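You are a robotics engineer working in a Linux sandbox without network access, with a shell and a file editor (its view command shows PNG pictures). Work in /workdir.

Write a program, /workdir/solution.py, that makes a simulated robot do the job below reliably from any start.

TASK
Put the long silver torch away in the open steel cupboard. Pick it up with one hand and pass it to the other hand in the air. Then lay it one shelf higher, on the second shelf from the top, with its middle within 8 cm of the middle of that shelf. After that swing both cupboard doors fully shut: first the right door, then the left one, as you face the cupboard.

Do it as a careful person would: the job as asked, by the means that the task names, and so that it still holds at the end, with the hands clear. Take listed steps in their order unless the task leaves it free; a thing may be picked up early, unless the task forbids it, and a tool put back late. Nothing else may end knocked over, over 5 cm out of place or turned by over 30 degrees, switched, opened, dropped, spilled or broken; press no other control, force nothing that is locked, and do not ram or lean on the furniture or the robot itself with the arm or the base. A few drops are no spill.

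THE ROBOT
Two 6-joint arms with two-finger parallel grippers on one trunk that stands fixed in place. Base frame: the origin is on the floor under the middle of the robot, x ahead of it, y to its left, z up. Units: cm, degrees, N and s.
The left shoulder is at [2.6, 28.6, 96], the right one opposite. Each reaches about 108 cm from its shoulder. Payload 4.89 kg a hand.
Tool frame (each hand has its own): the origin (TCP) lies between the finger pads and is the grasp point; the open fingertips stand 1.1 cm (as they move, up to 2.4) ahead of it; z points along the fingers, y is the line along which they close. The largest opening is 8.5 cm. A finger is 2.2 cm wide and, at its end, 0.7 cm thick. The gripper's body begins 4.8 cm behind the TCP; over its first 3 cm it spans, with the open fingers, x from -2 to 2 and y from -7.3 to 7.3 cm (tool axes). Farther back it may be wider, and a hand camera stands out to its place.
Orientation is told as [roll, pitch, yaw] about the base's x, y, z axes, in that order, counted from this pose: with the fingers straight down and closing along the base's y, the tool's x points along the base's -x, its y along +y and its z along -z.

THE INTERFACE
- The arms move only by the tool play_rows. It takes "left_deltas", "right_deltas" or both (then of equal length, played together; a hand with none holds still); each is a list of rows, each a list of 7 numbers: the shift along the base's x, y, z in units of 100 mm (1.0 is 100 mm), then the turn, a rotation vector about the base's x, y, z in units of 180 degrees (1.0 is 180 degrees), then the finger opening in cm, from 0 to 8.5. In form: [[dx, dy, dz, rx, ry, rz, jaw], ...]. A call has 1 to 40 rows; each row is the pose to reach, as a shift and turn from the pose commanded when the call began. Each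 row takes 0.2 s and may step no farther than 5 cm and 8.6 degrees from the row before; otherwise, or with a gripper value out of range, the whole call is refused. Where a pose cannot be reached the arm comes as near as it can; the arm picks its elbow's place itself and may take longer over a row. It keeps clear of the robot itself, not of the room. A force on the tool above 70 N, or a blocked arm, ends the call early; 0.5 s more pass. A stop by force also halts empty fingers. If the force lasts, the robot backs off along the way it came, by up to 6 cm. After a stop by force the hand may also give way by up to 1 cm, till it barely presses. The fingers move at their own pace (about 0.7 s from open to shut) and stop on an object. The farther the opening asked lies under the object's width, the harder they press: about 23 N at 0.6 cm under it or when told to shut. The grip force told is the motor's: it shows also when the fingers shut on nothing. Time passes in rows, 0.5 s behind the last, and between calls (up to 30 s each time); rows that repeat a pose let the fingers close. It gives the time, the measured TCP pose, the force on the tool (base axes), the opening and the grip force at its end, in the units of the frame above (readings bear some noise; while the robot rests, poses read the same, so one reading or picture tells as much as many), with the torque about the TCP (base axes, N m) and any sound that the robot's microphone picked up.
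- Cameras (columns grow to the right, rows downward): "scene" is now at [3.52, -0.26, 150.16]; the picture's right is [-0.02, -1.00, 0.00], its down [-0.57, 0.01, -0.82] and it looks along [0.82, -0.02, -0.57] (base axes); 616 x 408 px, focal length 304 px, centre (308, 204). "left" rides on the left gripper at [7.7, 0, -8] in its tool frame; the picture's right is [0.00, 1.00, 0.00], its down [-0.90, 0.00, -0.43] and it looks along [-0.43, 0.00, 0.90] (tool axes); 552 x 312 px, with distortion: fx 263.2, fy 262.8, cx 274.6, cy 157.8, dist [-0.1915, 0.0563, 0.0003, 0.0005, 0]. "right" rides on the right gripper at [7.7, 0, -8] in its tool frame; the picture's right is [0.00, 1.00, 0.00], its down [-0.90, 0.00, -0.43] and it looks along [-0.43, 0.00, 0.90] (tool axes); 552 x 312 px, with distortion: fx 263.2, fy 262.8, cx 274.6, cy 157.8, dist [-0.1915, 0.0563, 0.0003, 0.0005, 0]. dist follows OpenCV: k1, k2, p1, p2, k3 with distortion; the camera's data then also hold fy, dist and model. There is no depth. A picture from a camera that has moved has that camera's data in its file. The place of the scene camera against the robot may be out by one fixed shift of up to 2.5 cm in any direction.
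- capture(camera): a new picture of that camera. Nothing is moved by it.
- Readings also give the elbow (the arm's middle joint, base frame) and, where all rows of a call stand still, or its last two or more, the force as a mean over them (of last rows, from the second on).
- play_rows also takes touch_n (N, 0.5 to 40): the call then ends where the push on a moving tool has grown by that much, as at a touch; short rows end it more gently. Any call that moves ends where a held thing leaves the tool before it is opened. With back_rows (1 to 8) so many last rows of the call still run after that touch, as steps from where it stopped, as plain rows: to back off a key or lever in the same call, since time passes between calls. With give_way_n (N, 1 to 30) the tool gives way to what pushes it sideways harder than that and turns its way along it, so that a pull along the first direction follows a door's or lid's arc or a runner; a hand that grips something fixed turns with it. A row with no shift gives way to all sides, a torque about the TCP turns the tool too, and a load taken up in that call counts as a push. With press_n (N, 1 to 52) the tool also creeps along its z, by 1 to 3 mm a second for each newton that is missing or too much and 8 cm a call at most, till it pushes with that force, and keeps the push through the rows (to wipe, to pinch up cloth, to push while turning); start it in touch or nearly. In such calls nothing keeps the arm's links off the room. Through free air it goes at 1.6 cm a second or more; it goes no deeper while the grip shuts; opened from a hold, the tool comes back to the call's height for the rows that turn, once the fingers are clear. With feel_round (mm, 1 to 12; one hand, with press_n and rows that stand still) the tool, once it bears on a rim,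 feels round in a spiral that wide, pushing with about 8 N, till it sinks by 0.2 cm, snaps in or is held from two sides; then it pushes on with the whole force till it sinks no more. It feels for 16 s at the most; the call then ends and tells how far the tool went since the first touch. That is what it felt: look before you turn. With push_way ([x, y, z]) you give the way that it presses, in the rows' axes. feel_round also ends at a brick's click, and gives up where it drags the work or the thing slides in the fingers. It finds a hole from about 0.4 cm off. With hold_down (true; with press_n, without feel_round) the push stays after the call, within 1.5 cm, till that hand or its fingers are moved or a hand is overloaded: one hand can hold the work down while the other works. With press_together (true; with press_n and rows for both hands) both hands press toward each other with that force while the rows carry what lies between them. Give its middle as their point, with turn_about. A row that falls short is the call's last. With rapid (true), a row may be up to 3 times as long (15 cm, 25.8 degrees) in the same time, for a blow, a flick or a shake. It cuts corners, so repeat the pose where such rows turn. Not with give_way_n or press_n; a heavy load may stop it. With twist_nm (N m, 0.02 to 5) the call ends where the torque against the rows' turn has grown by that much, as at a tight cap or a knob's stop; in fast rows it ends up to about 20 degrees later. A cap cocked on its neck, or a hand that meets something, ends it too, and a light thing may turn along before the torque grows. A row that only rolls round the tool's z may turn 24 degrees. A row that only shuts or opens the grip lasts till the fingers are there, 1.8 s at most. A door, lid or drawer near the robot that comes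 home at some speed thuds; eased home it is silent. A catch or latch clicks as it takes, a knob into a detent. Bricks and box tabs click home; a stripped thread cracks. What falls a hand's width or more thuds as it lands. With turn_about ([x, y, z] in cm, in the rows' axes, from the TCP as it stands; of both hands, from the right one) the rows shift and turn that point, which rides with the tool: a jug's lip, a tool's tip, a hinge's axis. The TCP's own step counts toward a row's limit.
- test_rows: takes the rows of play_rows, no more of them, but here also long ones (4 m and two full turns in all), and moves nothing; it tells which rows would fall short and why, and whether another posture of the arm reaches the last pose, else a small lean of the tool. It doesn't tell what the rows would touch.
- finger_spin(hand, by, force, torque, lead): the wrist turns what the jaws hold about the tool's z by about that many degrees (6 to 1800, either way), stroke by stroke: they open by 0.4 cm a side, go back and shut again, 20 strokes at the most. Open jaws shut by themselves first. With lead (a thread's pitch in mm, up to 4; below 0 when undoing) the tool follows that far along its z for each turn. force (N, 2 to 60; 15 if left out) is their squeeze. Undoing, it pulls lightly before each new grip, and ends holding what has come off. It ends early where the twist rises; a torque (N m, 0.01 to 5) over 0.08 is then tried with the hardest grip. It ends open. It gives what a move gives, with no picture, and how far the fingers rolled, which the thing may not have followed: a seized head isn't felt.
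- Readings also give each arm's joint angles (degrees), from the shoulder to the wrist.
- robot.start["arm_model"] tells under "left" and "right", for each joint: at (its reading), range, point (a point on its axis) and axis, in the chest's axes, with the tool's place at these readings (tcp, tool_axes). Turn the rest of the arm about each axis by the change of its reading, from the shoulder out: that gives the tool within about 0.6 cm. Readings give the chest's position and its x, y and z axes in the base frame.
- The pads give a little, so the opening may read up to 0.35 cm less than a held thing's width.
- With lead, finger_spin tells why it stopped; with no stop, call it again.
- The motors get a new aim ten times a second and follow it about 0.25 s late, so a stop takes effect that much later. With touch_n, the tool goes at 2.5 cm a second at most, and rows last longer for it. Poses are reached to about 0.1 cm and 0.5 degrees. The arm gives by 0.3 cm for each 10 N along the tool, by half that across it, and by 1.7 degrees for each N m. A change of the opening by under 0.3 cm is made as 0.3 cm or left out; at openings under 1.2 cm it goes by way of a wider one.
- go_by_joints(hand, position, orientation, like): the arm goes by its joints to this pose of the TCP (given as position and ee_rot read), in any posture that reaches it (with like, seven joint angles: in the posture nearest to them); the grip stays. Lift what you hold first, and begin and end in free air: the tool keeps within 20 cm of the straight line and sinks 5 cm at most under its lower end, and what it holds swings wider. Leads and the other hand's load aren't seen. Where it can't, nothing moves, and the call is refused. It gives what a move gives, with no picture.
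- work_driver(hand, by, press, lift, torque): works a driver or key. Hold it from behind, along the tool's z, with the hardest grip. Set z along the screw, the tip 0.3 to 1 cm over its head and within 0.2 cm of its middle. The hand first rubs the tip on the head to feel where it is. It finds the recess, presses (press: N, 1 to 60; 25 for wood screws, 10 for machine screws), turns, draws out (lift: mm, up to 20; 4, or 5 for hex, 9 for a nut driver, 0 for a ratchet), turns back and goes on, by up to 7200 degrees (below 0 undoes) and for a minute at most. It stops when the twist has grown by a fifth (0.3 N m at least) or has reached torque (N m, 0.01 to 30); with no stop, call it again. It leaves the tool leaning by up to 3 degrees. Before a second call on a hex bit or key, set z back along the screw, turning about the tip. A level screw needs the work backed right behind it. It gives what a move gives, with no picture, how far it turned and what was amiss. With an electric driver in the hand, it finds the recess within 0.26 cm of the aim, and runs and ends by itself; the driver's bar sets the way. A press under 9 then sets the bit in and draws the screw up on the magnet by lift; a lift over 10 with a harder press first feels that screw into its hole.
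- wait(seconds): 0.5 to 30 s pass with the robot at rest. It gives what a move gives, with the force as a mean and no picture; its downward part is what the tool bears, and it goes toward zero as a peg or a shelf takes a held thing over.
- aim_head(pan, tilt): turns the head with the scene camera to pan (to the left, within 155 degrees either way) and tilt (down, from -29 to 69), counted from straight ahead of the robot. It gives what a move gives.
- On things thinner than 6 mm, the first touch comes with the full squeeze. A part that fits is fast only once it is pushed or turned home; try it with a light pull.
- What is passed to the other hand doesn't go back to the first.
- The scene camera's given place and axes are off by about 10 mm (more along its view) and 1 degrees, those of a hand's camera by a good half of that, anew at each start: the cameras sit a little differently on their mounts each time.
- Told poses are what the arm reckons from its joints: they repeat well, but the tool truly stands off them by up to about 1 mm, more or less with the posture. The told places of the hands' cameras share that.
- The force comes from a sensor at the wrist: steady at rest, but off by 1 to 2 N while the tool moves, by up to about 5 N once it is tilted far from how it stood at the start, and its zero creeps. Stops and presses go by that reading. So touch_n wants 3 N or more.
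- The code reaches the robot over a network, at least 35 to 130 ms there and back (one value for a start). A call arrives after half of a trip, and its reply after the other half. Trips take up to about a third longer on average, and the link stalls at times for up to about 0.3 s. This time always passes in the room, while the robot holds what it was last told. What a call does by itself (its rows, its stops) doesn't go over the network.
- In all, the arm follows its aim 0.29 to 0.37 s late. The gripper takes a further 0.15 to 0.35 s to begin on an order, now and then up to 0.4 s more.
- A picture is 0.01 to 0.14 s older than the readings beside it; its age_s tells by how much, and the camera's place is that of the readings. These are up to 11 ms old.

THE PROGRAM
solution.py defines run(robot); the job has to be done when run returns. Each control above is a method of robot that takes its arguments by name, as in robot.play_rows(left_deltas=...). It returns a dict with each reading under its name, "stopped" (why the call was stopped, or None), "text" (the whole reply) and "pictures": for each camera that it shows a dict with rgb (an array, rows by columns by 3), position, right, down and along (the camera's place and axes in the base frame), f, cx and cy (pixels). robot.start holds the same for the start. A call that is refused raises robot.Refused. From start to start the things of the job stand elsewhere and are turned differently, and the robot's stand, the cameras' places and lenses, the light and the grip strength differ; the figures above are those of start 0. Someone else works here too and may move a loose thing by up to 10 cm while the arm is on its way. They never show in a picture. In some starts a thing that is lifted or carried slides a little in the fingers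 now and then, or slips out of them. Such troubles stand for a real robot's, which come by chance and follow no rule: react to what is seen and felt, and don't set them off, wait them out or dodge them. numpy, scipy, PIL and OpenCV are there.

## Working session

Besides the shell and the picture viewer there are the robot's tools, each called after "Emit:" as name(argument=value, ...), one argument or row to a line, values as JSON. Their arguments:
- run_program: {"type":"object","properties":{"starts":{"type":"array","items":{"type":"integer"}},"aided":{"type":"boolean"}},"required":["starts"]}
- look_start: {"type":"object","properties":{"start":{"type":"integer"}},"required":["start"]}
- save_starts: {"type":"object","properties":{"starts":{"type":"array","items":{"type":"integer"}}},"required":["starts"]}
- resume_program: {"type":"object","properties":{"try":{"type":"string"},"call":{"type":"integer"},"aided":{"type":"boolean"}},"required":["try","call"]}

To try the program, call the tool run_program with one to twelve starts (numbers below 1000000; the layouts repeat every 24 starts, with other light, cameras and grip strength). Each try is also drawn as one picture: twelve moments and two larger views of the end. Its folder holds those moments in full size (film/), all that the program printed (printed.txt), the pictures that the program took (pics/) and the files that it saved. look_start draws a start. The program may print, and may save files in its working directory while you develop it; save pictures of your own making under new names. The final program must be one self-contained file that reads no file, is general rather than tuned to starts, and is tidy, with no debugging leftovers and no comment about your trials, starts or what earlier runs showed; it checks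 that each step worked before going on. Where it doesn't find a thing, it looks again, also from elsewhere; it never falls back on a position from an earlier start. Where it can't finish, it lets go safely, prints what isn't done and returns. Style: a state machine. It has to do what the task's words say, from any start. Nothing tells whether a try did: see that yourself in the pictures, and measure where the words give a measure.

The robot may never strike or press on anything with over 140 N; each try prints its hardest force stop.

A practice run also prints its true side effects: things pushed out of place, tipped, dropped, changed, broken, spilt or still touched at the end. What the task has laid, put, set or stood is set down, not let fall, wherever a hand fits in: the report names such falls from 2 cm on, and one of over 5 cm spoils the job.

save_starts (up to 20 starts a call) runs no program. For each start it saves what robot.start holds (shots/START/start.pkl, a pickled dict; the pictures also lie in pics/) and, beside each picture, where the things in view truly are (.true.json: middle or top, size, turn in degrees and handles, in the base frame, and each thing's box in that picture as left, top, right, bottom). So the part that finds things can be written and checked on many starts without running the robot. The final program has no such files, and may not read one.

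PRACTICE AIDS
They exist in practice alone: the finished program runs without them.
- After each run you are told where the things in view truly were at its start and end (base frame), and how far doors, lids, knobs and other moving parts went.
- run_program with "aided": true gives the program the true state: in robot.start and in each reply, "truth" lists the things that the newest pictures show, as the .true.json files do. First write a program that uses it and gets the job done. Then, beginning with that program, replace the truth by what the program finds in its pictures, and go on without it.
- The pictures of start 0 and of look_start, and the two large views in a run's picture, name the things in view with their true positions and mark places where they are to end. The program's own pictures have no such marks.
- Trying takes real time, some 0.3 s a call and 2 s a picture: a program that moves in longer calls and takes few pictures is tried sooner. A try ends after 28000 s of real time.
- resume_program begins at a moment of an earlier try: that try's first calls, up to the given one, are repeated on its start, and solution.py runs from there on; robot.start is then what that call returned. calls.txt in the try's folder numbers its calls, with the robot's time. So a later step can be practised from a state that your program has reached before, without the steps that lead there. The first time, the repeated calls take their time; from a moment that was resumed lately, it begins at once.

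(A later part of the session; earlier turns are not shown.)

```bash
cd /workdir && sed -n 1,420p solution.py
```

```text
"""Puts the torch away one shelf higher, passing it from hand to hand, and shuts the cupboard's doors.

The job is a state machine (class Job, at the end):

    survey -> search -> measure -> choose -> approach -> pick -> offer -> take_over -> lay -> review -> measure
           -> shut_door (right) -> shut_door (left) -> withdraw

    widen, relay     if only the hand that has to lay the torch can reach it, that hand first brings it forward
    park             sets the torch down for a new grip if the present one leads nowhere
    recover, resume  go on after a slip or a blocked move
    give_up          sets down what is held and takes the hands clear

Before it come models of the arms, the cupboard and the torch, their fits to the pictures, and the planners.
Lengths are in cm, angles in radians, places in the robot's base frame.
"""

import re
from collections import Counter, namedtuple
from itertools import product

import cv2
import numpy as np
from scipy import ndimage
from scipy.spatial.transform import Rotation

# ---------------------------------------------------------------- geometry

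UP = np.array([0.0, 0.0, 1.0])


def unit(v):
    v = np.asarray(v, float)
    return v / np.linalg.norm(v, axis=-1, keepdims=True)


def turn(axis, angle):
    """Rotation matrices about base axis 0, 1 or 2, for one angle or many."""
    angle = np.asarray(angle, float)
    i, j = (axis + 1) % 3, (axis + 2) % 3
    out = np.zeros(angle.shape + (3, 3))
    out[..., axis, axis] = 1.0
    out[..., i, i] = out[..., j, j] = np.cos(angle)
    out[..., j, i] = np.sin(angle)
    out[..., i, j] = -out[..., j, i]
    return out


def apply(rot, vec):
    """Turns vectors by rotation matrices, one by one."""
    return (rot @ np.asarray(vec, float)[..., None])[..., 0]


def tool_frame(along, closing):
    """Tool axes (as columns) from the fingers' direction and their closing line."""
    z = unit(along)
    y = unit(closing - np.sum(closing * z, -1, keepdims=True) * z)
    return np.stack([np.cross(y, z), y, z], -1)


def straight(tcp, rot, tcp2, rot2, shares):
    """Poses on the straight way from one pose to another."""
    spin = Rotation.from_matrix(rot2 @ rot.T).as_rotvec()
    return tcp + shares[:, None] * (tcp2 - tcp), Rotation.from_rotvec(shares[:, None] * spin).as_matrix() @ rot


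def wrap(angle):
    """The same angle between -pi and pi."""
    return (angle + np.pi) % (2 * np.pi) - np.pi


# ---------------------------------------------------------------- the arms

HANDS = ("left", "right")
OTHER = {"left": "right", "right": "left"}
SIDE = {"left": 1.0, "right": -1.0}
FINGERS_DOWN = np.diag([-1.0, 1.0, -1.0])
UPPER_ARM, FOREARM, WRIST_OFFSET, WRIST_LINK, TOOL_LENGTH = 42.5, 39.2, 13.4, 10.0, 24.22
# One family of postures, clear of the joint stops and of the singular poses.
JOINT_LOW = np.radians([-100.0, -55.0, 9.0, -60.0, 14.0, -172.0])
JOINT_HIGH = np.radians([100.0, 104.0, 152.0, 268.0, 143.0, 172.0])
LENS_PLACE = np.array([7.7, 0.0, -8.0])
LENS_AXES = np.array([[0.0, 1.0, 0.0], [-0.903, 0.0, -0.429], [-0.429, 0.0, 0.903]])
JAW_OPEN = 8.5


def arm_root(hand):
    return np.array([6.0, 42.0 * SIDE[hand], 96.0])


def arm_frames(hand, q):
    """Key points and axes of the arm for joint angles q (... x 6, radians)."""
    m = SIDE[hand]
    q = np.asarray(q, float)
    plane = turn(2, -m * q[..., 0])
    ahead, inward = plane[..., 0], -m * plane[..., 1]
    lean, reach = q[..., 1, None], (q[..., 1] + q[..., 2])[..., None]
    elbow = arm_root(hand) + UPPER_ARM * (np.sin(lean) * ahead + np.cos(lean) * UP)
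    wrist = elbow + FOREARM * (np.sin(reach) * ahead + np.cos(reach) * UP)
    link = plane @ turn(1, q[..., 1] + q[..., 2] - q[..., 3])
    rot = link @ turn(0, m * (q[..., 4] - np.pi / 2)) @ turn(2, m * q[..., 5]) @ FINGERS_DOWN
    tcp = wrist + WRIST_OFFSET * inward + WRIST_LINK * link[..., 0] + TOOL_LENGTH * rot[..., 2]
    return elbow, wrist, inward, link[..., 0], tcp, rot


def forward(hand, q):
    """The TCP and the tool's axes for joint angles."""
    return arm_frames(hand, q)[4:]


def inverse(hand, tcp, rot):
    """Joint angles for tool poses; NaN where the posture family has none."""
    m = SIDE[hand]
    centre = tcp - TOOL_LENGTH * rot[..., 2] - arm_root(hand)
    radius = np.hypot(centre[..., 0], centre[..., 1])
    with np.errstate(invalid="ignore"):
        q1 = -m * np.arctan2(centre[..., 1], centre[..., 0]) - np.arcsin(WRIST_OFFSET / radius)
        local = turn(2, m * q1) @ rot @ FINGERS_DOWN
        q5 = np.pi / 2 - m * np.arcsin(np.clip(local[..., 1, 2], -1, 1))
        pitch = np.arctan2(local[..., 0, 2], local[..., 2, 2])
        q6 = m * np.arctan2(local[..., 1, 0], local[..., 1, 1])
        out = np.sqrt(radius ** 2 - WRIST_OFFSET ** 2) - WRIST_LINK * np.cos(pitch)
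        high = centre[..., 2] + WRIST_LINK * np.sin(pitch)
        q3 = np.arccos((out ** 2 + high ** 2 - UPPER_ARM ** 2 - FOREARM ** 2) / (2 * UPPER_ARM * FOREARM))
        q2 = np.arctan2(out, high) - np.arctan2(FOREARM * np.sin(q3), UPPER_ARM + FOREARM * np.cos(q3))
        middle = (JOINT_LOW[3] + JOINT_HIGH[3]) / 2
        q4 = middle + wrap(q2 + q3 - pitch - middle)
        q = np.stack([q1, q2, q3, q4, q5, q6], -1)
        good = np.all((q >= JOINT_LOW) & (q <= JOINT_HIGH), -1) & (radius > WRIST_OFFSET + 1.2)
    return np.where(good[..., None], q, np.nan)


def fingertip_reach(jaw):
    """How far the fingertips stand ahead of the TCP at this opening."""
    return 2.42 - 5.75 + np.sqrt(5.75 ** 2 - (jaw / 2 - 0.57) ** 2)


def hand_balls(jaw):
    """Balls (x, y, z, radius; tool axes) that cover the hand; the 24 for the pads come first."""
    tip, face = fingertip_reach(jaw), jaw / 2
    knuckle = 5.5 + 0.7 * jaw / JAW_OPEN, -6.4 - 2.4 * jaw / JAW_OPEN
    pads = [(x, s * (face + 0.37), tip - back, 0.37)
            for s in (-1, 1) for x in (-0.85, 0.0, 0.85) for back in (0.25, 1.2, 2.2, 3.2)]
    rest = [(0, 0, -17.5, 4.4), (0, 0, -14.5, 4.3), (0, 0, -11.5, 4.2), (0, 0, -9.3, 3.6),
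            (8.35, 0, -9.4, 2.5), (6.0, 0, -11.0, 1.7)]
    for s in (-1, 1):
        rest += [(0, s * 2.3, -8.6, 2.7), (0, s * knuckle[0], knuckle[1], 1.5),
                 (0, s * (knuckle[0] + face + 2.4) / 2, (knuckle[1] + tip - 5.1) / 2, 1.4),
                 (0, s * (face + 2.2), tip - 5.1, 1.3)]
        for x in (-1, 1):
            rest += [(x * 1.0, s * (face + 0.9), tip - 4.6, 0.95), (x * 1.1, s * (face / 2 + 1.1), tip / 2 - 6.2, 1.0)]
    return np.array(pads + rest)


PAD_BALLS, PAD_HALF, PAD_LENGTH = 24, 1.1, 3.75
# (share of the upper arm, share of the forearm, inward, along the wrist link, along the tool, radius)
ARM_BALLS = np.array(
    [(u, 0, 13.8, 0, 0, 5.2) for u in np.linspace(0.12, 0.88, 7)]
    + [(1, 0, 15.2, 0, 0, 6.4), (1, 0, 8.5, 0, 0, 6.2), (1, 0, 2.2, 0, 0, 6.0), (1, 0.13, 0.7, 0, 0, 5.2)]
    + [(1, v, 0.7, 0, 0, 4.2) for v in np.linspace(0.25, 0.9, 7)]
    + [(1, 1, -1.2, 0, 0, 4.6), (1, 1, 3.5, 0, 0, 4.5), (1, 1, 8.5, 0, 0, 4.4), (1, 1, 13.4, -1.4, 0, 4.6),
       (1, 1, 13.4, 4.5, 0, 4.4), (1, 1, 13.4, 10.0, -1.4, 4.6), (1, 1, 13.4, 10.0, 3.0, 4.5)])
OWN_BALLS = 18  # so many of them, from the shoulder on, can be struck by the arm's own hand


def body_balls(hand, q, jaw, load=None):
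    """Centres and radii of the balls that cover the arm, the hand and what it holds."""
    elbow, wrist, inward, link, tcp, rot = arm_frames(hand, q)
    root = arm_root(hand)
    spans = np.stack([elbow - root, wrist - elbow, inward, link, rot[..., 2]], -2)
    tool = hand_balls(jaw) if load is None else np.vstack([hand_balls(jaw), load])
    centres = np.concatenate([root + ARM_BALLS[:, :5] @ spans,
                              tcp[..., None, :] + tool[:, :3] @ np.swapaxes(rot, -1, -2)], -2)
    return centres, np.concatenate([ARM_BALLS[:, 5], tool[:, 3]])


def ball_gap(centres, radii, others, other_radii):
    """Smallest gap between two sets of balls, for each leading index."""
    square = ((centres ** 2).sum(-1)[..., :, None] + (others ** 2).sum(-1)[..., None, :]
              - 2 * centres @ np.swapaxes(others, -1, -2))
    return (np.sqrt(np.maximum(square, 0)) - radii[:, None] - other_radii).min((-1, -2))


class Prism(namedtuple("Prism", "x y half_x half_y low high yaw rounding", defaults=(0.0, 0.0))):
    """An upright block; rounding widens it all round, so that it can be a cylinder too."""


def prism_gaps(centres, radii, prisms):
    """Gap of each ball to the nearest block."""
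    x, y, half_x, half_y, low, high, yaw, rounding = np.asarray(prisms, np.float32).T
    centres = centres.astype(np.float32)
    dx, dy, z = centres[..., 0, None] - x, centres[..., 1, None] - y, centres[..., 2, None]
    u = np.abs(dx * np.cos(yaw) + dy * np.sin(yaw)) - half_x
    v = np.abs(dy * np.cos(yaw) - dx * np.sin(yaw)) - half_y
    flat = np.hypot(np.maximum(u, 0), np.maximum(v, 0)) + np.minimum(np.maximum(u, v), 0) - rounding
    tall = np.maximum(low - z, z - high)
    gap = np.hypot(np.maximum(flat, 0), np.maximum(tall, 0)) + np.minimum(np.maximum(flat, tall), 0)
    return gap.min(-1) - radii


TRUNK = [Prism(1, 0, 15, 62, 72, 81), Prism(0, 0, 12, 12, 0, 75), Prism(-8, 0, 0, 0, 80, 150, rounding=4),
         Prism(-1, 0, 0, 0, 139, 176, rounding=12), Prism(3, 0, 0, 28, 80, 100, rounding=5)]


class Space(namedtuple("Space", "hand prisms jaw shunned load balls", defaults=((), None, None))):
    """What one arm has to keep clear of: blocks, the trunk, itself, refused postures and balls (the other arm)."""

    def gap(self, q):
        """The smallest gap in cm for each row of joint angles; very negative where q is NaN."""
        q = np.asarray(q, float)
        flat = q.reshape(-1, 6)
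        out = np.full(len(flat), -99.0)
        known = np.flatnonzero(~np.isnan(flat[:, 0]))
        for part in np.array_split(known, len(known) // 400 + 1):
            if len(part):
                out[part] = self._gap(flat[part])
        return out.reshape(q.shape[:-1])

    def _gap(self, q):
        centres, radii = body_balls(self.hand, q, self.jaw, self.load)
        first = len(ARM_BALLS)
        near = prism_gaps(centres, radii, self.prisms)
        mount = Prism(6, 42 * SIDE[self.hand], 0, 0, 80, 103, rounding=7)
        trunk = prism_gaps(centres[:, 7:], radii[7:], TRUNK + [mount])
        own = ball_gap(centres[:, first:], radii[first:], centres[:, :OWN_BALLS], radii[:OWN_BALLS] + 1.5)
        out = np.minimum(np.minimum(near.min(1), trunk.min(1)), own)
        if self.balls is not None:
            out = np.minimum(out, ball_gap(centres, radii, self.balls[:, :3], self.balls[:, 3]))
        for posture in self.shunned:
            out = np.minimum(out, span(q, posture) - 8.0)
        lean, reach = q[:, 1], q[:, 1] + q[:, 2]
        ahead = UPPER_ARM * np.sin(lean) + FOREARM * np.sin(reach) + WRIST_LINK * np.cos(reach - q[:, 3])
        return np.minimum(out, 3.0 * (ahead - 7.0))  # the wrist stays off the shoulder's axis


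# ---------------------------------------------------------------- paths in joint space

JOINT_SWEEP = np.array([90.0, 90.0, 60.0, 30.0, 28.0, 11.0])  # cm that a radian of each joint may move things
TUCKED = np.radians([-26.0, 51.5, 28.0, 90.0, -40.0])  # so folded, the arm turns past the edge of an open door


def span(a, b):
    """About how many cm the arm sweeps from one posture to another."""
    return np.linalg.norm((b - a) * JOINT_SWEEP, axis=-1)


def between(a, b, step=2.0):
    """Postures on the straight way in joint space."""
    return np.linspace(a, b, int(span(a, b) / step) + 2)


def find_path(space, start, goal, rng, room, tries=700):
    """Waypoints from start to goal with room to spare, which may shrink toward both ends; None if none is found.

    Two random trees grow from the ends until they meet; then the path is shortened.
    """
    ends = np.array([start, goal])
    end_gaps = space.gap(ends) - 0.15
    if end_gaps[1] < 0.0:
        return None

    def free(q):
        need = np.minimum(room, (end_gaps + 0.08 * np.maximum(span(q[:, None], ends) - 3.0, 0)).min(1))
        return space.gap(q) >= need

    def advance(a, b):
        points = between(a, b)[1:]
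        for i in range(0, len(points), 16):
            good = free(points[i:i + 16])
            if not good.all():
                last = i + int(np.argmin(good)) - 1
                return (points[last] if last >= 0 else None), False
        return b, True

    def grow(tree, target, limit):
        nodes, parents = tree
        i = int(np.argmin(span(np.array(nodes), target)))
        share = min(1.0, limit / max(span(nodes[i], target), 1e-9))
        new, whole = advance(nodes[i], nodes[i] + share * (target - nodes[i]))
        if new is not None:
            nodes.append(new)
            parents.append(i)
        return new, whole and share == 1.0

    def branch(tree):
        i, out = len(tree[0]) - 1, []
        while i >= 0:
            out.append(tree[0][i])
            i = tree[1][i]
        return out

    if advance(start, goal)[1]:
        return [start, goal]
    trees = [([start], [-1]), ([goal], [-1])]
    for n in range(tries):
        mine, theirs = trees[n % 2], trees[1 - n % 2]
        target, kind = rng.uniform(JOINT_LOW, JOINT_HIGH), rng.random()
        if kind < 0.2:
            target[1:] = TUCKED
        elif kind < 0.65:
            target = mine[0][rng.integers(len(mine[0]))] + rng.normal(0, 0.35, 6)
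        new, _ = grow(mine, np.clip(target, JOINT_LOW, JOINT_HIGH), 45.0)
        if new is not None and grow(theirs, new, 1e9)[1]:
            break
    else:
        return None
    path = branch(trees[0])[::-1] + branch(trees[1])[1:]
    for _ in range(70):
        if len(path) < 3:
            break
        i, j = np.sort(rng.choice(len(path) - 1, 2, replace=False))
        a = path[i] + rng.random() * (path[i + 1] - path[i]) * rng.integers(2)
        b = path[j + 1] + rng.random() * (path[j] - path[j + 1]) * rng.integers(2)
        if advance(a, b)[1]:
            shortcut = [p for p in (a, b) if min(span(p, path[i]), span(p, path[j + 1])) > 1e-6]
            path = path[:i + 1] + shortcut + path[j + 1:]
    return path


# ---------------------------------------------------------------- the cupboard

TORCH_SHELF, GOAL_SHELF, TOP_SHELF = 75.8, 110.6, 145.4
SHELF_LEVELS = (41.0, TORCH_SHELF, GOAL_SHELF, TOP_SHELF)
SHELF_LIP, SHELF_FRONT, SHELF_BACK, SHELF_HALF = 2.4, -20.7, 21.0, 42.4
HINGE_X, HINGE_Y, DOOR_WIDTH, DOOR_TOP = -23.7, 42.4, 42.1, 177.0
DOOR_FRONT, DOOR_BACK = -0.05, -1.85  # its two faces, from the hinge outward
DOOR_FOOT, SILL_X, WALL_Y = 7.2, -22.9, -94.0


class Cupboard:
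    """Its own frame lies under the middle of the shelves, x toward the back, y to the left."""

    def __init__(self, x, y, yaw, doors):
        self.x, self.y, self.yaw, self.doors = x, y, yaw, dict(doors)

    def to_base(self, points):
        return np.asarray(points, float) @ turn(2, self.yaw).T + [self.x, self.y, 0.0]

    def from_base(self, points):
        return (np.asarray(points, float) - [self.x, self.y, 0.0]) @ turn(2, self.yaw)

    def block(self, x0, x1, y0, y1, low, high):
        """A block between these bounds in the cupboard's frame."""
        x, y, _ = self.to_base([(x0 + x1) / 2, (y0 + y1) / 2, 0.0])
        return Prism(x, y, (x1 - x0) / 2, (y1 - y0) / 2, low, high, self.yaw)

    def door_axes(self, side, angle):
        """The hinge, the way from it to the free edge, and the way out of the door's front."""
        m, rot = SIDE[side], turn(2, self.yaw)
        return (self.to_base([HINGE_X, m * HINGE_Y, 0.0]), rot @ [-np.sin(angle), -m * np.cos(angle), 0.0],
                rot @ [-np.cos(angle), m * np.sin(angle), 0.0])

    def door_prisms(self, side, angle=None):
        """A door's leaf and handle, as it stands or at this angle."""
        hinge, along, out = self.door_axes(side, self.doors[side] if angle is None else angle)
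        yaw = np.arctan2(along[1], along[0])
        leaf = hinge + along * DOOR_WIDTH / 2 + out * (DOOR_FRONT + DOOR_BACK) / 2
        handle = hinge + along * 37.8 + out * 2.5
        return [Prism(*leaf[:2], DOOR_WIDTH / 2, (DOOR_FRONT - DOOR_BACK) / 2, 0, DOOR_TOP, yaw),
                Prism(*handle[:2], 1.2, 2.7, 95, 115, yaw)]

    def prisms(self, without=None, spare=0.7, worked=None):
        """Its blocks, but for one door; the shelf that is worked on is thinned, since a hand has to come near it."""
        front, half = HINGE_X + 1.8 - spare, SHELF_HALF
        out = [self.block(SHELF_FRONT - spare, SHELF_BACK, -half, half, z - SHELF_LIP, z - 2.3 * (z == worked))
               for z in SHELF_LEVELS]
        out += [self.block(front, SHELF_BACK, -half - 2, -half + spare, 0, DOOR_TOP),  # right side
                self.block(front, SHELF_BACK, half - spare, half + 2, 0, DOOR_TOP),  # left side
                self.block(SHELF_BACK - 1, SHELF_BACK + 9, -200, 200, 0, 300),  # back
                self.block(front, SHELF_BACK, -half, half, DOOR_TOP - 5, DOOR_TOP + 2),  # top
                self.block(-300, SHELF_BACK, WALL_Y - 20, WALL_Y, 0, 300),  # wall on the right
                self.block(HINGE_X - 14, SHELF_BACK, half + 12, 200, 0, 200)]  # furniture on the left
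        for side in HANDS:
            if side != without:
                out += self.door_prisms(side)
        return out


# ---------------------------------------------------------------- moving the robot


class Arms:
    """Plays paths on the robot and keeps its latest readings."""

    def __init__(self, robot):
        self.robot = robot
        self.readings = dict(robot.start)
        self.jaw = {hand: min(JAW_OPEN, robot.start[hand + "_gripper_width"]) for hand in HANDS}
        self.shunned = {hand: [] for hand in HANDS}

    def note(self, reply):
        self.readings.update(reply)
        return reply

    def pose(self, hand):
        """The TCP and the tool's axes."""
        rot = Rotation.from_euler("xyz", self.readings[hand + "_ee_rot"], degrees=True).as_matrix()
        return np.array(self.readings[hand + "_position"], float), rot @ FINGERS_DOWN

    def joints(self, hand):
        return np.radians(np.delete(self.readings[hand + "_joint angles"], 2))

    def width(self, hand):
        return self.readings[hand + "_gripper_width"]

    def wait(self, seconds=0.5):
        self.note(self.robot.wait(seconds=seconds))

    def play(self, hand, tcps, rots, **options):
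        """Plays poses as rows if the arm can reach them all; gives why it stopped early, or None."""
        for first in range(0, len(tcps), 40):
            places, turns = tcps[first:first + 40], rots[first:first + 40]
            tcp, rot = self.pose(hand)
            spins = Rotation.from_matrix(turns @ rot.T).as_rotvec() / np.pi
            rows = np.column_stack([(places - tcp) / 10.0, spins, np.full(len(places), self.jaw[hand])])
            deltas = {hand + "_deltas": rows.round(5).tolist()}
            short = re.search(r"fall short: row (\d+)", self.robot.test_rows(**deltas)["text"])
            if short:
                posture = inverse(hand, places, turns)[int(short.group(1)) - 1]
                self.shunned[hand] += [posture] if np.isfinite(posture).all() else []
                return "out of reach"
```

```bash
cd /workdir && sed -n 420,900p solution.py
```

```text
                return "out of reach"
            stopped = self.note(self.robot.play_rows(**deltas, **options))["stopped"]
            if stopped:
                return stopped
            if np.linalg.norm(self.pose(hand)[0] - places[-1]) > 1.5:
                return "fell short"
        return None

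    def follow(self, hand, path):
        """Goes through joint waypoints, slowing down at each of them."""
        dense = np.vstack([between(a, b, 0.25)[1:] for a, b in zip(path[:-1], path[1:])])
        dense = np.vstack([path[0], dense])
        tcps, rots = forward(hand, dense)
        steps = np.diff(dense, axis=0)
        spins = Rotation.from_matrix(rots[1:] @ np.swapaxes(rots[:-1], 1, 2)).magnitude()
        cost = np.maximum.reduce([np.linalg.norm(np.diff(tcps, axis=0), axis=1) / 3.8, spins / np.radians(7.0),
                                  np.abs(steps).max(1) / np.radians(7.0)])
        done = np.concatenate([[0], np.cumsum(cost)])
        corners = [0.0, done[-1]] + [done[np.argmin(span(dense, corner))] for corner in path[1:-1]]
        nearness = np.abs(done[1:, None] - np.array(corners)).min(1)
        clock = np.concatenate([[0], np.cumsum(cost / np.clip(0.35 + 0.45 * nearness, 0, 1))])
        for first, last in self._stretches(clock, rots):
            ticks = np.linspace(clock[first], clock[last], int(np.ceil(clock[last] - clock[first] + 1e-6)) + 1)[1:]
            rows = np.column_stack([np.interp(ticks, clock, dense[:, j]) for j in range(6)])
            stopped = self.play(hand, *forward(hand, rows))
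            if stopped:
                return stopped
        return None

    @staticmethod
    def _stretches(clock, rots):
        """Cuts a path into calls of under 40 rows that turn the tool by well under half a turn."""
        first = 0
        while first < len(clock) - 1:
            turned = Rotation.from_matrix(rots[first:] @ rots[first].T).magnitude()
            over = np.flatnonzero((clock[first:] - clock[first] > 38.0) | (turned > 2.8))
            last = first + over[0] if len(over) else len(clock) - 1
            yield first, last
            first = last

    def line(self, hand, tcp, rot, step=1.0, **options):
        """Goes straight to a pose."""
        here, now = self.pose(hand)
        count = int(max(np.linalg.norm(tcp - here) / step, Rotation.from_matrix(rot @ now.T).magnitude() / 0.07)) + 1
        return self.play(hand, *straight(here, now, tcp, rot, np.linspace(0, 1, count + 1)[1:]), **options)

    def grip(self, hand, jaw):
        """Sets the opening and waits for the fingers."""
        self.jaw[hand] = jaw
        self.note(self.robot.play_rows(**{hand + "_deltas": [[0.0] * 6 + [float(jaw)]] * 4}))


# ---------------------------------------------------------------- pictures

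HEAD = np.array([0.0, 0.0, 150.0])
CALMING = 1.4  # how strongly grain is smoothed away


def edge_slopes(light, blur):
    """The brightness gradient less that of soft shading, scaled so that a step gives about its height."""
    fine, broad = (np.dstack([ndimage.gaussian_filter(light, size, order) for order in ((0, 1), (1, 0))])
                   for size in (blur, 2.5 * blur))
    shading = (fine * broad).sum(-1, keepdims=True) / ((fine ** 2).sum(-1, keepdims=True) + 1e-12)
    return 3.5 * blur * fine * np.clip(1 - shading, 0, 1)


class View:
    """A picture with its camera; `mount` is the shared correction of that camera (shift, turn; its own axes)."""

    def __init__(self, name, picture, mount, balls, tool=None):
        self.name, self.mount, self.balls, self.tool = name, mount, balls, tool
        self.rgb = np.asarray(picture["rgb"], np.float32)
        self.told_eye = np.array(picture["position"], float)
        self.told_axes = Rotation.from_matrix([picture[k] for k in ("right", "down", "along")]).as_matrix()
        self.focal = np.array([picture["f"], picture.get("fy", picture["f"])], float)
        self.centre = np.array([picture["cx"], picture["cy"]], float) - 0.5
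        self.dist = np.array(picture.get("dist", np.zeros(5)), float)
        self.size = np.array(self.rgb.shape[1::-1])
        self.light = np.log(self.rgb.mean(2) + 12.0)
        self._slopes = {}

    def camera(self, mount=None):
        """The camera's corrected place and axes."""
        mount = self.mount if mount is None else mount
        return (self.told_eye + mount[:3] @ self.told_axes,
                Rotation.from_rotvec(mount[3:]).as_matrix() @ self.told_axes)

    @property
    def eye(self):
        return self.camera()[0]

    def project(self, points, mount=None):
        """Pixels of base-frame points; far outside the picture for those that it cannot show."""
        eye, axes = self.camera(mount)
        local = (points - eye) @ axes.T
        depth = np.maximum(local[..., 2], 1e-3)
        x, y = local[..., 0] / depth, local[..., 1] / depth
        square = x * x + y * y
        k1, k2, p1, p2, _ = self.dist
        scale = 1 + square * (k1 + k2 * square)
        u = x * scale + 2 * p1 * x * y + p2 * (square + 2 * x * x)
        v = y * scale + 2 * p2 * x * y + p1 * (square + 2 * y * y)
        pixels = np.stack([u, v], -1) * self.focal + self.centre
        return np.where((square < 5.0)[..., None], pixels, -999.0)

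    def inside(self, pixels, border=2.0):
        return np.all((pixels >= border) & (pixels <= self.size - 1 - border), -1)

    def sample(self, image, pixels):
        """Bilinear values at the pixels, zero outside the picture."""
        flat = pixels.reshape(-1, 2).astype(np.float32)
        padded = np.zeros((-(-len(flat) // 512) * 512, 2), np.float32)
        padded[:len(flat)] = flat
        values = cv2.remap(image, padded.reshape(-1, 512, 2), None, cv2.INTER_LINEAR)
        return values.reshape(-1, *image.shape[2:])[:len(flat)].reshape(pixels.shape[:-1] + image.shape[2:])

    def slopes(self, blur):
        if blur not in self._slopes:
            self._slopes[blur] = edge_slopes(self.light, blur)
        return self._slopes[blur]

    def calm_light(self):
        """The brightness with the grain taken out."""
        grey = self.rgb.mean(2)
        grain = np.median(np.abs(grey - cv2.GaussianBlur(grey, (0, 0), 2.0))) + 0.05
        calm = cv2.fastNlMeansDenoising((64 * grey).astype(np.uint16), h=[float(CALMING * 64 * grain)],
                                        templateWindowSize=7, searchWindowSize=15, normType=cv2.NORM_L1)
        return np.log(calm.astype(np.float32) / 64 + 12.0)

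    def rays(self):
        """Directions of every second pixel."""
        grid = np.dstack(np.meshgrid(np.arange(0.5, self.size[0], 2), np.arange(0.5, self.size[1], 2)))
        bent = (grid - self.centre) / self.focal
        flat = bent
        for _ in range(12):
            square = (flat ** 2).sum(-1, keepdims=True)
            flat = bent / (1 + square * (self.dist[0] + self.dist[1] * square))
        return (unit(np.dstack([flat, np.ones(grid.shape[:2])])) @ self.camera()[1]).astype(np.float32)

    def depths(self, prisms, balls=None):
        """Distance to the nearest block or part of the robot, for each pixel."""
        eye, rays = self.eye, self.rays()
        out = np.full(rays.shape[:2], 999.0, np.float32)
        for x, y, half_x, half_y, low, high, yaw, rounding in prisms:
            rot = turn(2, yaw).astype(np.float32)
            origin, ways = (eye - [x, y, (low + high) / 2]) @ rot, rays @ rot + 1e-9
            half = np.array([half_x + rounding, half_y + rounding, (high - low) / 2])
            a, b = (-half - origin) / ways, (half - origin) / ways
            enter, leave = np.minimum(a, b).max(-1), np.maximum(a, b).min(-1)
            out = np.where((enter < leave) & (enter > 0), np.minimum(out, enter), out)
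        for ball in self.balls if balls is None else balls:
            way = (ball[:3] - eye).astype(np.float32)
            far = np.linalg.norm(way)
            if far > ball[3] + 0.5:
                out = np.where(rays @ way > np.sqrt(far ** 2 - ball[3] ** 2), np.minimum(out, far - ball[3]), out)
        return cv2.resize(out.astype(np.float32), tuple(map(int, self.size)), interpolation=cv2.INTER_NEAREST)

    def shows(self, points, depths, slack=2.0):
        """Which points are in the picture and not hidden."""
        pixels, far = self.project(points), np.linalg.norm(points - self.eye, axis=-1)
        return self.inside(pixels) & (self.sample(depths, pixels.round()) > far - slack)

    def tints(self):
        """How blue and how red each pixel is against the grey of the cupboard, 0 to 1."""
        logs = np.log(cv2.GaussianBlur(self.rgb, (0, 0), 0.7) + 12.0)
        logs -= logs.mean(2, keepdims=True)
        logs -= np.median(logs.reshape(-1, 3), axis=0)
        warm = logs[..., 0] - logs[..., 2]
        return np.clip((-warm - 0.2) / 0.2, 0, 1), np.clip((logs[..., 0] - logs[..., 1] - 0.2) / 0.2, 0, 1)


class Eyes:
    """Takes views and keeps the corrections of the cameras."""

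    def __init__(self, arms):
        self.arms = arms
        self.mounts = {name: np.zeros(6) for name in ("scene",) + HANDS}

    def view(self, name, picture):
        """The view of a picture, with the arms as they stand now."""
        balls = []
        for hand in HANDS:
            centres, radii = body_balls(hand, self.arms.joints(hand), self.arms.width(hand))
            balls.append(np.column_stack([centres, radii + (0.25 if hand == name else 1.0)]))
        tool = self.arms.pose(name) + (self.arms.width(name),) if name in HANDS else None
        return View(name, picture, self.mounts[name], np.vstack(balls), tool)

    def take(self, name):
        return self.view(name, self.arms.note(self.arms.robot.capture(camera=name))["pictures"][name])

    def glance(self, target):
        """Turns the head to a point and takes its view."""
        x, y, z = target - HEAD
        pan, tilt = np.degrees([np.arctan2(y, x), np.arctan2(-z, np.hypot(x, y))])
        self.arms.note(self.arms.robot.aim_head(pan=float(pan), tilt=float(np.clip(tilt, -25, 65))))
        return self.take("scene")


# ---------------------------------------------------------------- finding the cupboard

MOUNT_SPREAD = {"scene": np.array([1.5, 1.5, 1.8, 0.015, 0.015, 0.015]),
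                "left": np.array([0.35, 0.35, 0.55, 0.01, 0.01, 0.007])}
MOUNT_SPREAD["right"] = MOUNT_SPREAD["left"]
# Outline of one open finger: two ends (tool x, y beyond the pad's face, z beyond the tip) and a number of points.
FINGER_EDGES = [((1.1, 0.0, -0.39), (1.1, 0.51, -0.36), 3), ((-0.5, 0.0, 0.02), (0.625, 0.0, 0.0), 4),
                ((-1.13, 0.0, -3.47), (-1.13, 0.0, -0.62), 8), ((0.65, 1.34, -2.16), (0.65, 1.34, -3.26), 5),
                ((1.95, 0.46, -4.61), (1.95, 0.61, -4.81), 3), ((1.95, 0.64, -4.92), (1.95, 0.64, -5.14), 2),
                ((0.65, 1.87, -4.18), (0.65, 2.36, -4.36), 4), ((1.35, 2.57, -4.7), (1.35, 2.79, -4.87), 3),
                ((1.35, 2.92, -5.28), (1.35, 2.8, -6.38), 8), ((1.95, -1.7, -6.45), (1.95, -1.35, -6.05), 4)]


def cupboard_edges(cupboard, eye):
    """Points on the edges of the shelves and doors, the direction of each, and whether it faces the eye."""
    lines, across = [], (3 - SHELF_HALF, SHELF_HALF - 3)
    for z in SHELF_LEVELS:
        lines.append((cupboard.to_base([[SHELF_FRONT, y, z - SHELF_LIP] for y in across]), 22, True))
        for m in (-1, 1):
            ends = cupboard.to_base([[x, m * SHELF_HALF, z] for x in (SHELF_FRONT + 2, SHELF_BACK - 12)])
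            lines.append((ends, 5, eye[2] > z + 10))
    lines.append((cupboard.to_base([[SILL_X, y, 0.0] for y in across]), 10, True))
    for side in HANDS:
        hinge, along, out = cupboard.door_axes(side, cupboard.doors[side])
        for face, way in ((hinge + DOOR_FRONT * out, out), (hinge + DOOR_BACK * out, -out)):
            edge = face + DOOR_WIDTH * along
            faced = (eye - face) @ way > 0
            lines.append(([face + 3 * along + DOOR_FOOT * UP, edge - 2 * along + DOOR_FOOT * UP], 10, faced))
            outline = faced != ((eye - edge) @ along > 0)
            lines.append(([edge + (DOOR_FOOT + 3) * UP, edge + (DOOR_TOP - 3) * UP], 36, outline))
    points = np.vstack([np.linspace(*ends, count) for ends, count, _ in lines])
    ways = np.vstack([np.tile(unit(ends[1] - ends[0]), (count, 1)) for ends, count, _ in lines])
    return points, ways, np.concatenate([np.full(count, faced) for _, count, faced in lines])


def finger_edges(view):
    """Points on the outline of the fingers that a hand camera sees, and the direction of each."""
    tcp, rot, jaw = view.tool
    points, ways = [], []
    for a, b, count in FINGER_EDGES:
        for s in (-1, 1):
            line = (np.linspace(a, b, count) + [0, jaw / 2, fingertip_reach(jaw)]) * [1, s, 1]
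            points.append(line)
            ways.append(np.tile(unit(line[-1] - line[0]), (count, 1)))
    return tcp + np.vstack(points) @ rot.T, np.vstack(ways) @ rot.T


def edge_normals(view, points, ways):
    """Pixels of points on edges, and the normal of each edge in the picture."""
    pixels = view.project(points)
    along = unit(view.project(points + 0.05 * ways) - pixels + 1e-9)
    return pixels, along[..., ::-1] * [1, -1]


def edge_match(view, pixels, normals, blur, soft):
    """From -1 to 1: how well the picture has an edge with this normal at each pixel."""
    slope = view.sample(view.slopes(blur), pixels)
    across = (slope * normals).sum(-1) ** 2
    whole = (slope ** 2).sum(-1)
    return (2 * across - whole) / (whole + soft ** 2)


def climb(score, start, spread, rng, rounds=7, count=150):
    """Looks for a higher score near the start by sampling ever closer to the best so far."""
    best, shape = np.array(start, float), np.diag(np.asarray(spread, float))
    for _ in range(rounds):
        trials = best + rng.normal(size=(count, len(best))) @ shape
        trials[0] = best
        values = score(trials)
        order = np.argsort(-values)
        best, top = trials[order[0]], values[order[0]]
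        elite = trials[order[:count // 10]] - best
        shape = np.linalg.cholesky(0.6 * elite.T @ elite / len(elite) + 0.2 * shape.T @ shape).T
    return best, top


def find_fingers(views, rng):
    """Corrects one hand camera until its open fingers are where its views show them."""
    face = np.array([(x, s * JAW_OPEN / 2, fingertip_reach(JAW_OPEN) - back)
                     for s in (-1, 1) for x in (-0.9, -0.1, 0.7) for back in (0.6, 1.4, 2.2)])
    outlines = []
    for view in views:
        tcp, rot, _ = view.tool
        points, ways = finger_edges(view)
        outward = edge_normals(view, points, ways)[1] * np.sign((points - tcp) @ rot[:, 1])[:, None]
        dark = np.clip((np.median(view.light) - view.light) / 0.4, 0, 1)
        outlines.append((view, np.vstack([points, tcp + face @ rot.T]), outward, dark))

    def score(shifts, blur):
        total = 0.0
        for view, points, outward, dark in outlines:
            pixels = view.project(points - (shifts @ view.told_axes)[:, None], np.r_[0, 0, 0, view.mount[3:]])
            slope = view.sample(view.slopes(blur), pixels[:, :len(outward)])
            edge = ((slope * outward).sum(-1) / np.sqrt((slope ** 2).sum(-1) + 0.08 ** 2)).clip(0, 1) ** 3
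            total += edge.sum(1) / np.maximum(view.inside(pixels[:, :len(outward)]).sum(1), 50)
            total += 0.4 * view.sample(dark, pixels[:, len(outward):]).mean(1)
        return total / len(views)

    across, deep = np.arange(-1.4, 1.41, 0.1), np.arange(-2.2, 2.21, 0.2)
    grid = np.stack(np.meshgrid(across, across, deep), -1).reshape(-1, 3)
    scores, found = score(grid, 2.5), []
    for _ in range(6):
        start = grid[scores.argmax()]
        scores[np.abs(grid - start).max(1) < 0.35] = -9.0
        found.append(climb(lambda s: score(s, 1.5), start, [0.08, 0.08, 0.12], rng, 5, 100))
    views[0].mount[:3] = max(found, key=lambda f: f[1])[0]


def nearest_edges(view, pixels, normals, reach):
    """For each pixel, the offset along its normal to the likeliest edge, and that edge's strength."""
    offsets = np.arange(-reach - 0.5, reach + 0.51, 0.5)
    beside = np.array([-2.0, 0.0, 2.0])[:, None, None, None] * (normals[:, None, ::-1] * [1, -1])
    slope = view.sample(view.slopes(0.9), pixels[:, None] + offsets[:, None] * normals[:, None] + beside).mean(0)
    across = np.abs((slope * normals[:, None]).sum(-1))
    middle = across[:, 1:-1]
    square_on = middle > 0.85 * np.linalg.norm(slope, axis=-1)[:, 1:-1]
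    crests = (middle >= across[:, :-2]) & (middle > across[:, 2:]) & square_on
    worth = np.sqrt(middle) * crests * np.exp(-(offsets[1:-1] / reach) ** 2)
    rows, best = np.arange(len(pixels)), worth.argmax(1) + 1
    before, top, after = (across[rows, best + k] for k in (-1, 0, 1))
    fine = 0.25 * (before - after) / np.minimum(before - 2 * top + after, -1e-6)
    return offsets[best] + np.clip(fine, -0.25, 0.25), top * (worth.max(1) > 0)


def fit_cupboard(cupboard, views, mounts, reaches):
    """Refines the cupboard's place, its doors' angles and the cameras' corrections; gives the share of edges found."""
    names = sorted({view.name for view in views})
    state = np.concatenate([[cupboard.x, cupboard.y, cupboard.yaw], [cupboard.doors[s] for s in HANDS]]
                           + [mounts[name] for name in names])
    expected = np.concatenate([state[:5], np.zeros(6 * len(names))])
    spread = np.concatenate([[10.0, 10.0, 0.1, 0.1, 0.1]] + [MOUNT_SPREAD[name] for name in names])

    def model(view, values):
        place = Cupboard(*values[:3], dict(zip(HANDS, values[3:5])))
        points, ways, faced = cupboard_edges(place, view.eye)
        if view.tool and view.tool[2] > JAW_OPEN - 0.3:
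            near, near_ways = finger_edges(view)
            return np.vstack([points, near]), np.vstack([ways, near_ways]), faced
        return points, ways, faced

    depths = [view.depths(cupboard.prisms(spare=0.0)) for view in views]
    found = 0.0
    for reach in reaches:
        normal_matrix, pull = np.diag(spread ** -2.0), (expected - state) / spread ** 2
        hits = []
        for view, depth in zip(views, depths):
            first = 5 + 6 * names.index(view.name)
            points, ways, faced = model(view, state)
            seen = view.shows(points, depth, 9.0)
            seen[:len(faced)] &= faced
            seen[len(faced):] = True
            pixels, normals = edge_normals(view, points[seen], ways[seen])
            own = np.flatnonzero(seen) >= len(faced)
            offsets, strength = nearest_edges(view, pixels, normals, reach)
            if own.any():
                offsets[own], strength[own] = nearest_edges(view, pixels[own], normals[own], 2.5)
            slopes = np.zeros((len(pixels), len(state)))
            for i in [0, 1, 2, 3, 4] + list(range(first, first + 6)):
                nudged = state.copy()
                nudged[i] += 1e-4
                moved = view.project((model(view, nudged)[0] if i < 5 else points)[seen], nudged[first:first + 6])
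                slopes[:, i] = ((moved - pixels) * normals).sum(1) / 1e-4
            doubt = np.where(own, 2.5, reach)
            weight = (np.clip(strength / 0.08, 0, 1) / (1 + (offsets / (0.6 * doubt)) ** 2) / (0.5 + 0.3 * doubt)) ** 2
            normal_matrix += slopes.T @ (slopes * weight[:, None])
            pull += slopes.T @ (offsets * weight)
            hits.append(((strength > 0.03) & (np.abs(offsets) < 1.5))[~own])
        state += np.linalg.solve(normal_matrix, pull)
        for i, name in enumerate(names):
            mounts[name][:] = state[5 + 6 * i:11 + 6 * i]
        found = np.concatenate(hits).mean()
    cupboard.x, cupboard.y, cupboard.yaw = state[:3]
    cupboard.doors = dict(zip(HANDS, state[3:5]))
    return found


def locate_cupboard(views, mounts):
    """Searches the views for the open cupboard; None if they do not show it."""
    def match(points, ways, blur):
        return sum(edge_match(view, *edge_normals(view, points, ways), blur, 0.1).sum(-1) for view in views)

    wide = dict.fromkeys(HANDS, np.radians(100.0))
    places = np.array([(x, y, 0.0) for x in np.arange(76.0, 132.0, 2.0) for y in np.arange(-50.0, 51.0, 2.0)])
    best = (-np.inf,)
    for yaw in np.radians(np.arange(-24.0, 25.0, 3.0)):
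        points, ways, faced = cupboard_edges(Cupboard(0.0, 0.0, yaw, wide), turn(2, yaw) @ [-95.0, 0.0, 140.0])
        scores = match(points[faced][::2] + places[:, None], ways[faced][::2], 3.5)
        best = max(best, (scores.max(), *places[scores.argmax(), :2], yaw))
    cupboard = Cupboard(*best[1:], wide)
    for side in HANDS:
        scores = {}
        for angle in np.radians(np.arange(60.0, 106.0)):
            cupboard.doors[side] = angle
            points, ways, faced = cupboard_edges(cupboard, views[0].eye)
            scores[angle] = match(points[faced], ways[faced], 3.0)
        cupboard.doors[side] = max(scores, key=scores.get)
    found = fit_cupboard(cupboard, views, mounts, (12, 10, 8, 6, 6, 5, 4, 4, 3, 3, 2.5, 2.5))
    return cupboard if found > 0.6 else None


# ---------------------------------------------------------------- the torch in a picture

# The torch from its tail to its lens: place along the axis from the middle, and radius.
TORCH_HALF, BODY_RADIUS, HEAD_RADIUS, SWITCH_PLACE = 8.3, 1.5, 2.2, 0.8
TORCH_PROFILE = np.array([(-TORCH_HALF, BODY_RADIUS), (2.3, BODY_RADIUS),
                          (4.0, HEAD_RADIUS), (TORCH_HALF, HEAD_RADIUS)])
TORCH_LEAN, TORCH_REST = 0.057, 1.98  # how it lies: the slope of its axis and the height of its middle
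TAIL_RIM, LENS_RIM = -8.0, 8.15


def torch_radius(place):
    return np.interp(place, *TORCH_PROFILE.T)


def lying(poses, level):
    """Middle and axis (toward the lens) of a torch that lies at x, y, yaw."""
    x, y, yaw = np.moveaxis(np.asarray(poses, float), -1, 0)
    return (np.stack([x, y, np.full_like(x, level + TORCH_REST)], -1),
            unit(np.stack([np.cos(yaw), np.sin(yaw), np.full_like(x, TORCH_LEAN)], -1)))


def torch_balls(middle, axis):
    """Balls (x, y, z, radius) that cover the torch."""
    places = np.array([-7.1, -5.6, -4.1, -2.6, -1.1, 0.4, 1.9, 3.3, 4.9, 6.5])
    return np.column_stack([middle + places[:, None] * axis, torch_radius(places) + 0.1])


def marks(places, spreads, weights, ring=0, face=0, out=0.0):
    """Spots on the torch at which an edge is expected, along the torch or in a ring round it.

    Spread 0 faces the eye and 1 is the outline; on an end face, 1 is the far side. The weights tell how much
    such an edge, any edge, contrast nearby and the mere sight of the spot speak for the torch.
    """
    return [(place, spread, ring, face, torch_radius(place) + out,
             (torch_radius(place + 0.1) - torch_radius(place - 0.1)) / 0.2, *weights)
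            for place in places for spread in spreads]


OUTLINE, BAND = (-1, 1), (-0.35, 0.0, 0.35)
ARC, FAR_ARC = (-0.7, -0.35, 0.0, 0.35, 0.7), (-0.85, -0.62, 0.62, 0.85, 1.0)
MARK_GROUPS = [
    marks((-7.3, -5.5, -4.3, -3.1, -1.9, -0.7, 0.5, 1.7), OUTLINE, (1.12, -0.28, 0.41, -0.49)),  # body
    marks((2.8, 3.5), OUTLINE, (0.24, 0.09, 0.62, -0.29)),  # cone
    marks((4.5, 5.5, 6.8, 7.6), OUTLINE, (0.7, 0.25, 0.11, -0.38)),  # head
    marks((5.2, 5.8, 6.4), ARC, (0.01, 0.74, 0.37, -0.62), 1),  # grooves
    marks((LENS_RIM,), ARC, (0.84, 0.35, -0.65, -0.29), 1),  # rim of the head
    marks((TAIL_RIM,), ARC, (0.61, 0.79, 0.09, -0.64), 1),  # rim of the tail
    marks((LENS_RIM,), FAR_ARC, (0.67, 0.11, 0.39, -0.75), 1, 1),  # face of the head
    marks((TAIL_RIM,), FAR_ARC, (0.81, -0.16, 0.39, -0.18), 1, -1),  # face of the tail
    marks((LENS_RIM,), ARC + (1.0,), (0.0, 0.79, 0.58, -0.54), 1, 1, -1.1),  # lens
    marks((-6.3,), BAND, (0.54, 0.36, -0.46, -0.18), 1),  # step of the tail cap
    marks((-4.5, -3.0, -1.5), BAND, (0.25, -0.22, 0.48, 0.08)),  # knurl
    marks((-7.2, 2.6, 4.2, 7.3), BAND, (-0.1, -0.58, 0.25, 0.24)),  # smooth parts
    marks((-7.0, -4.0, -1.0, 1.5, 5.0, 7.5), OUTLINE, (-0.33, 0.07, -0.64, -0.28), out=0.9),  # beside it
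    marks((-9.3, 9.3), (-0.5, 0.5), (-0.6, -0.45, -0.22, 0.13), 1),  # beyond its ends
    marks(SWITCH_PLACE + np.array([-1.6, -0.4, 0.4, 1.6]), np.linspace(-0.85, 0.85, 7), (0.0,) * 4, out=0.2),  # switch
]
MARKS = np.array(sum(MARK_GROUPS, []), np.float32)
SWITCH_WEIGHT = 2.6
TORCH_SEEN, TORCH_GLIMPSED = 5.0, 2.0  # the least score of a torch that is surely there, and of one that may be
COARSE, FINE = 0.45, 0.1  # cm by which edges are spread out


def torch_marks(view, middle, axis):
    """Pixels of the marks, the direction of the edge expected at each, and how well the eye can see it."""
    place, spread, ring, face, radius, flare = MARKS.T[:6]
    middle, axis = (np.asarray(v, np.float32)[..., None, :] for v in (middle, axis))
    sight = view.eye.astype(np.float32) - middle
    along = (sight * axis).sum(-1)
    toward = sight - along[..., None] * axis
    off = np.linalg.norm(toward, axis=-1) + 1e-4
    toward = toward / off[..., None]
    beside = np.cross(axis, toward)
    limit = (radius + flare * (along - place)) / off
    angle = spread * np.where(face != 0, np.float32(np.pi), np.arccos(np.clip(limit, -1, 1)))
    cos, sin = np.cos(angle), np.sin(angle)
    outward = cos[..., None] * toward + sin[..., None] * beside
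    points = middle + place[:, None] * axis + radius[:, None] * outward
    around = cos[..., None] * beside - sin[..., None] * toward
    ways = np.where(ring[:, None] > 0, around, axis + flare[:, None] * outward)
    far = np.hypot(along - place, off)
    seen = np.where(face != 0, np.clip(4 * face * (along - place) / far, 0, 1),
                    (limit < 1) * np.clip(1.5 * off / far, ring, 1))
```

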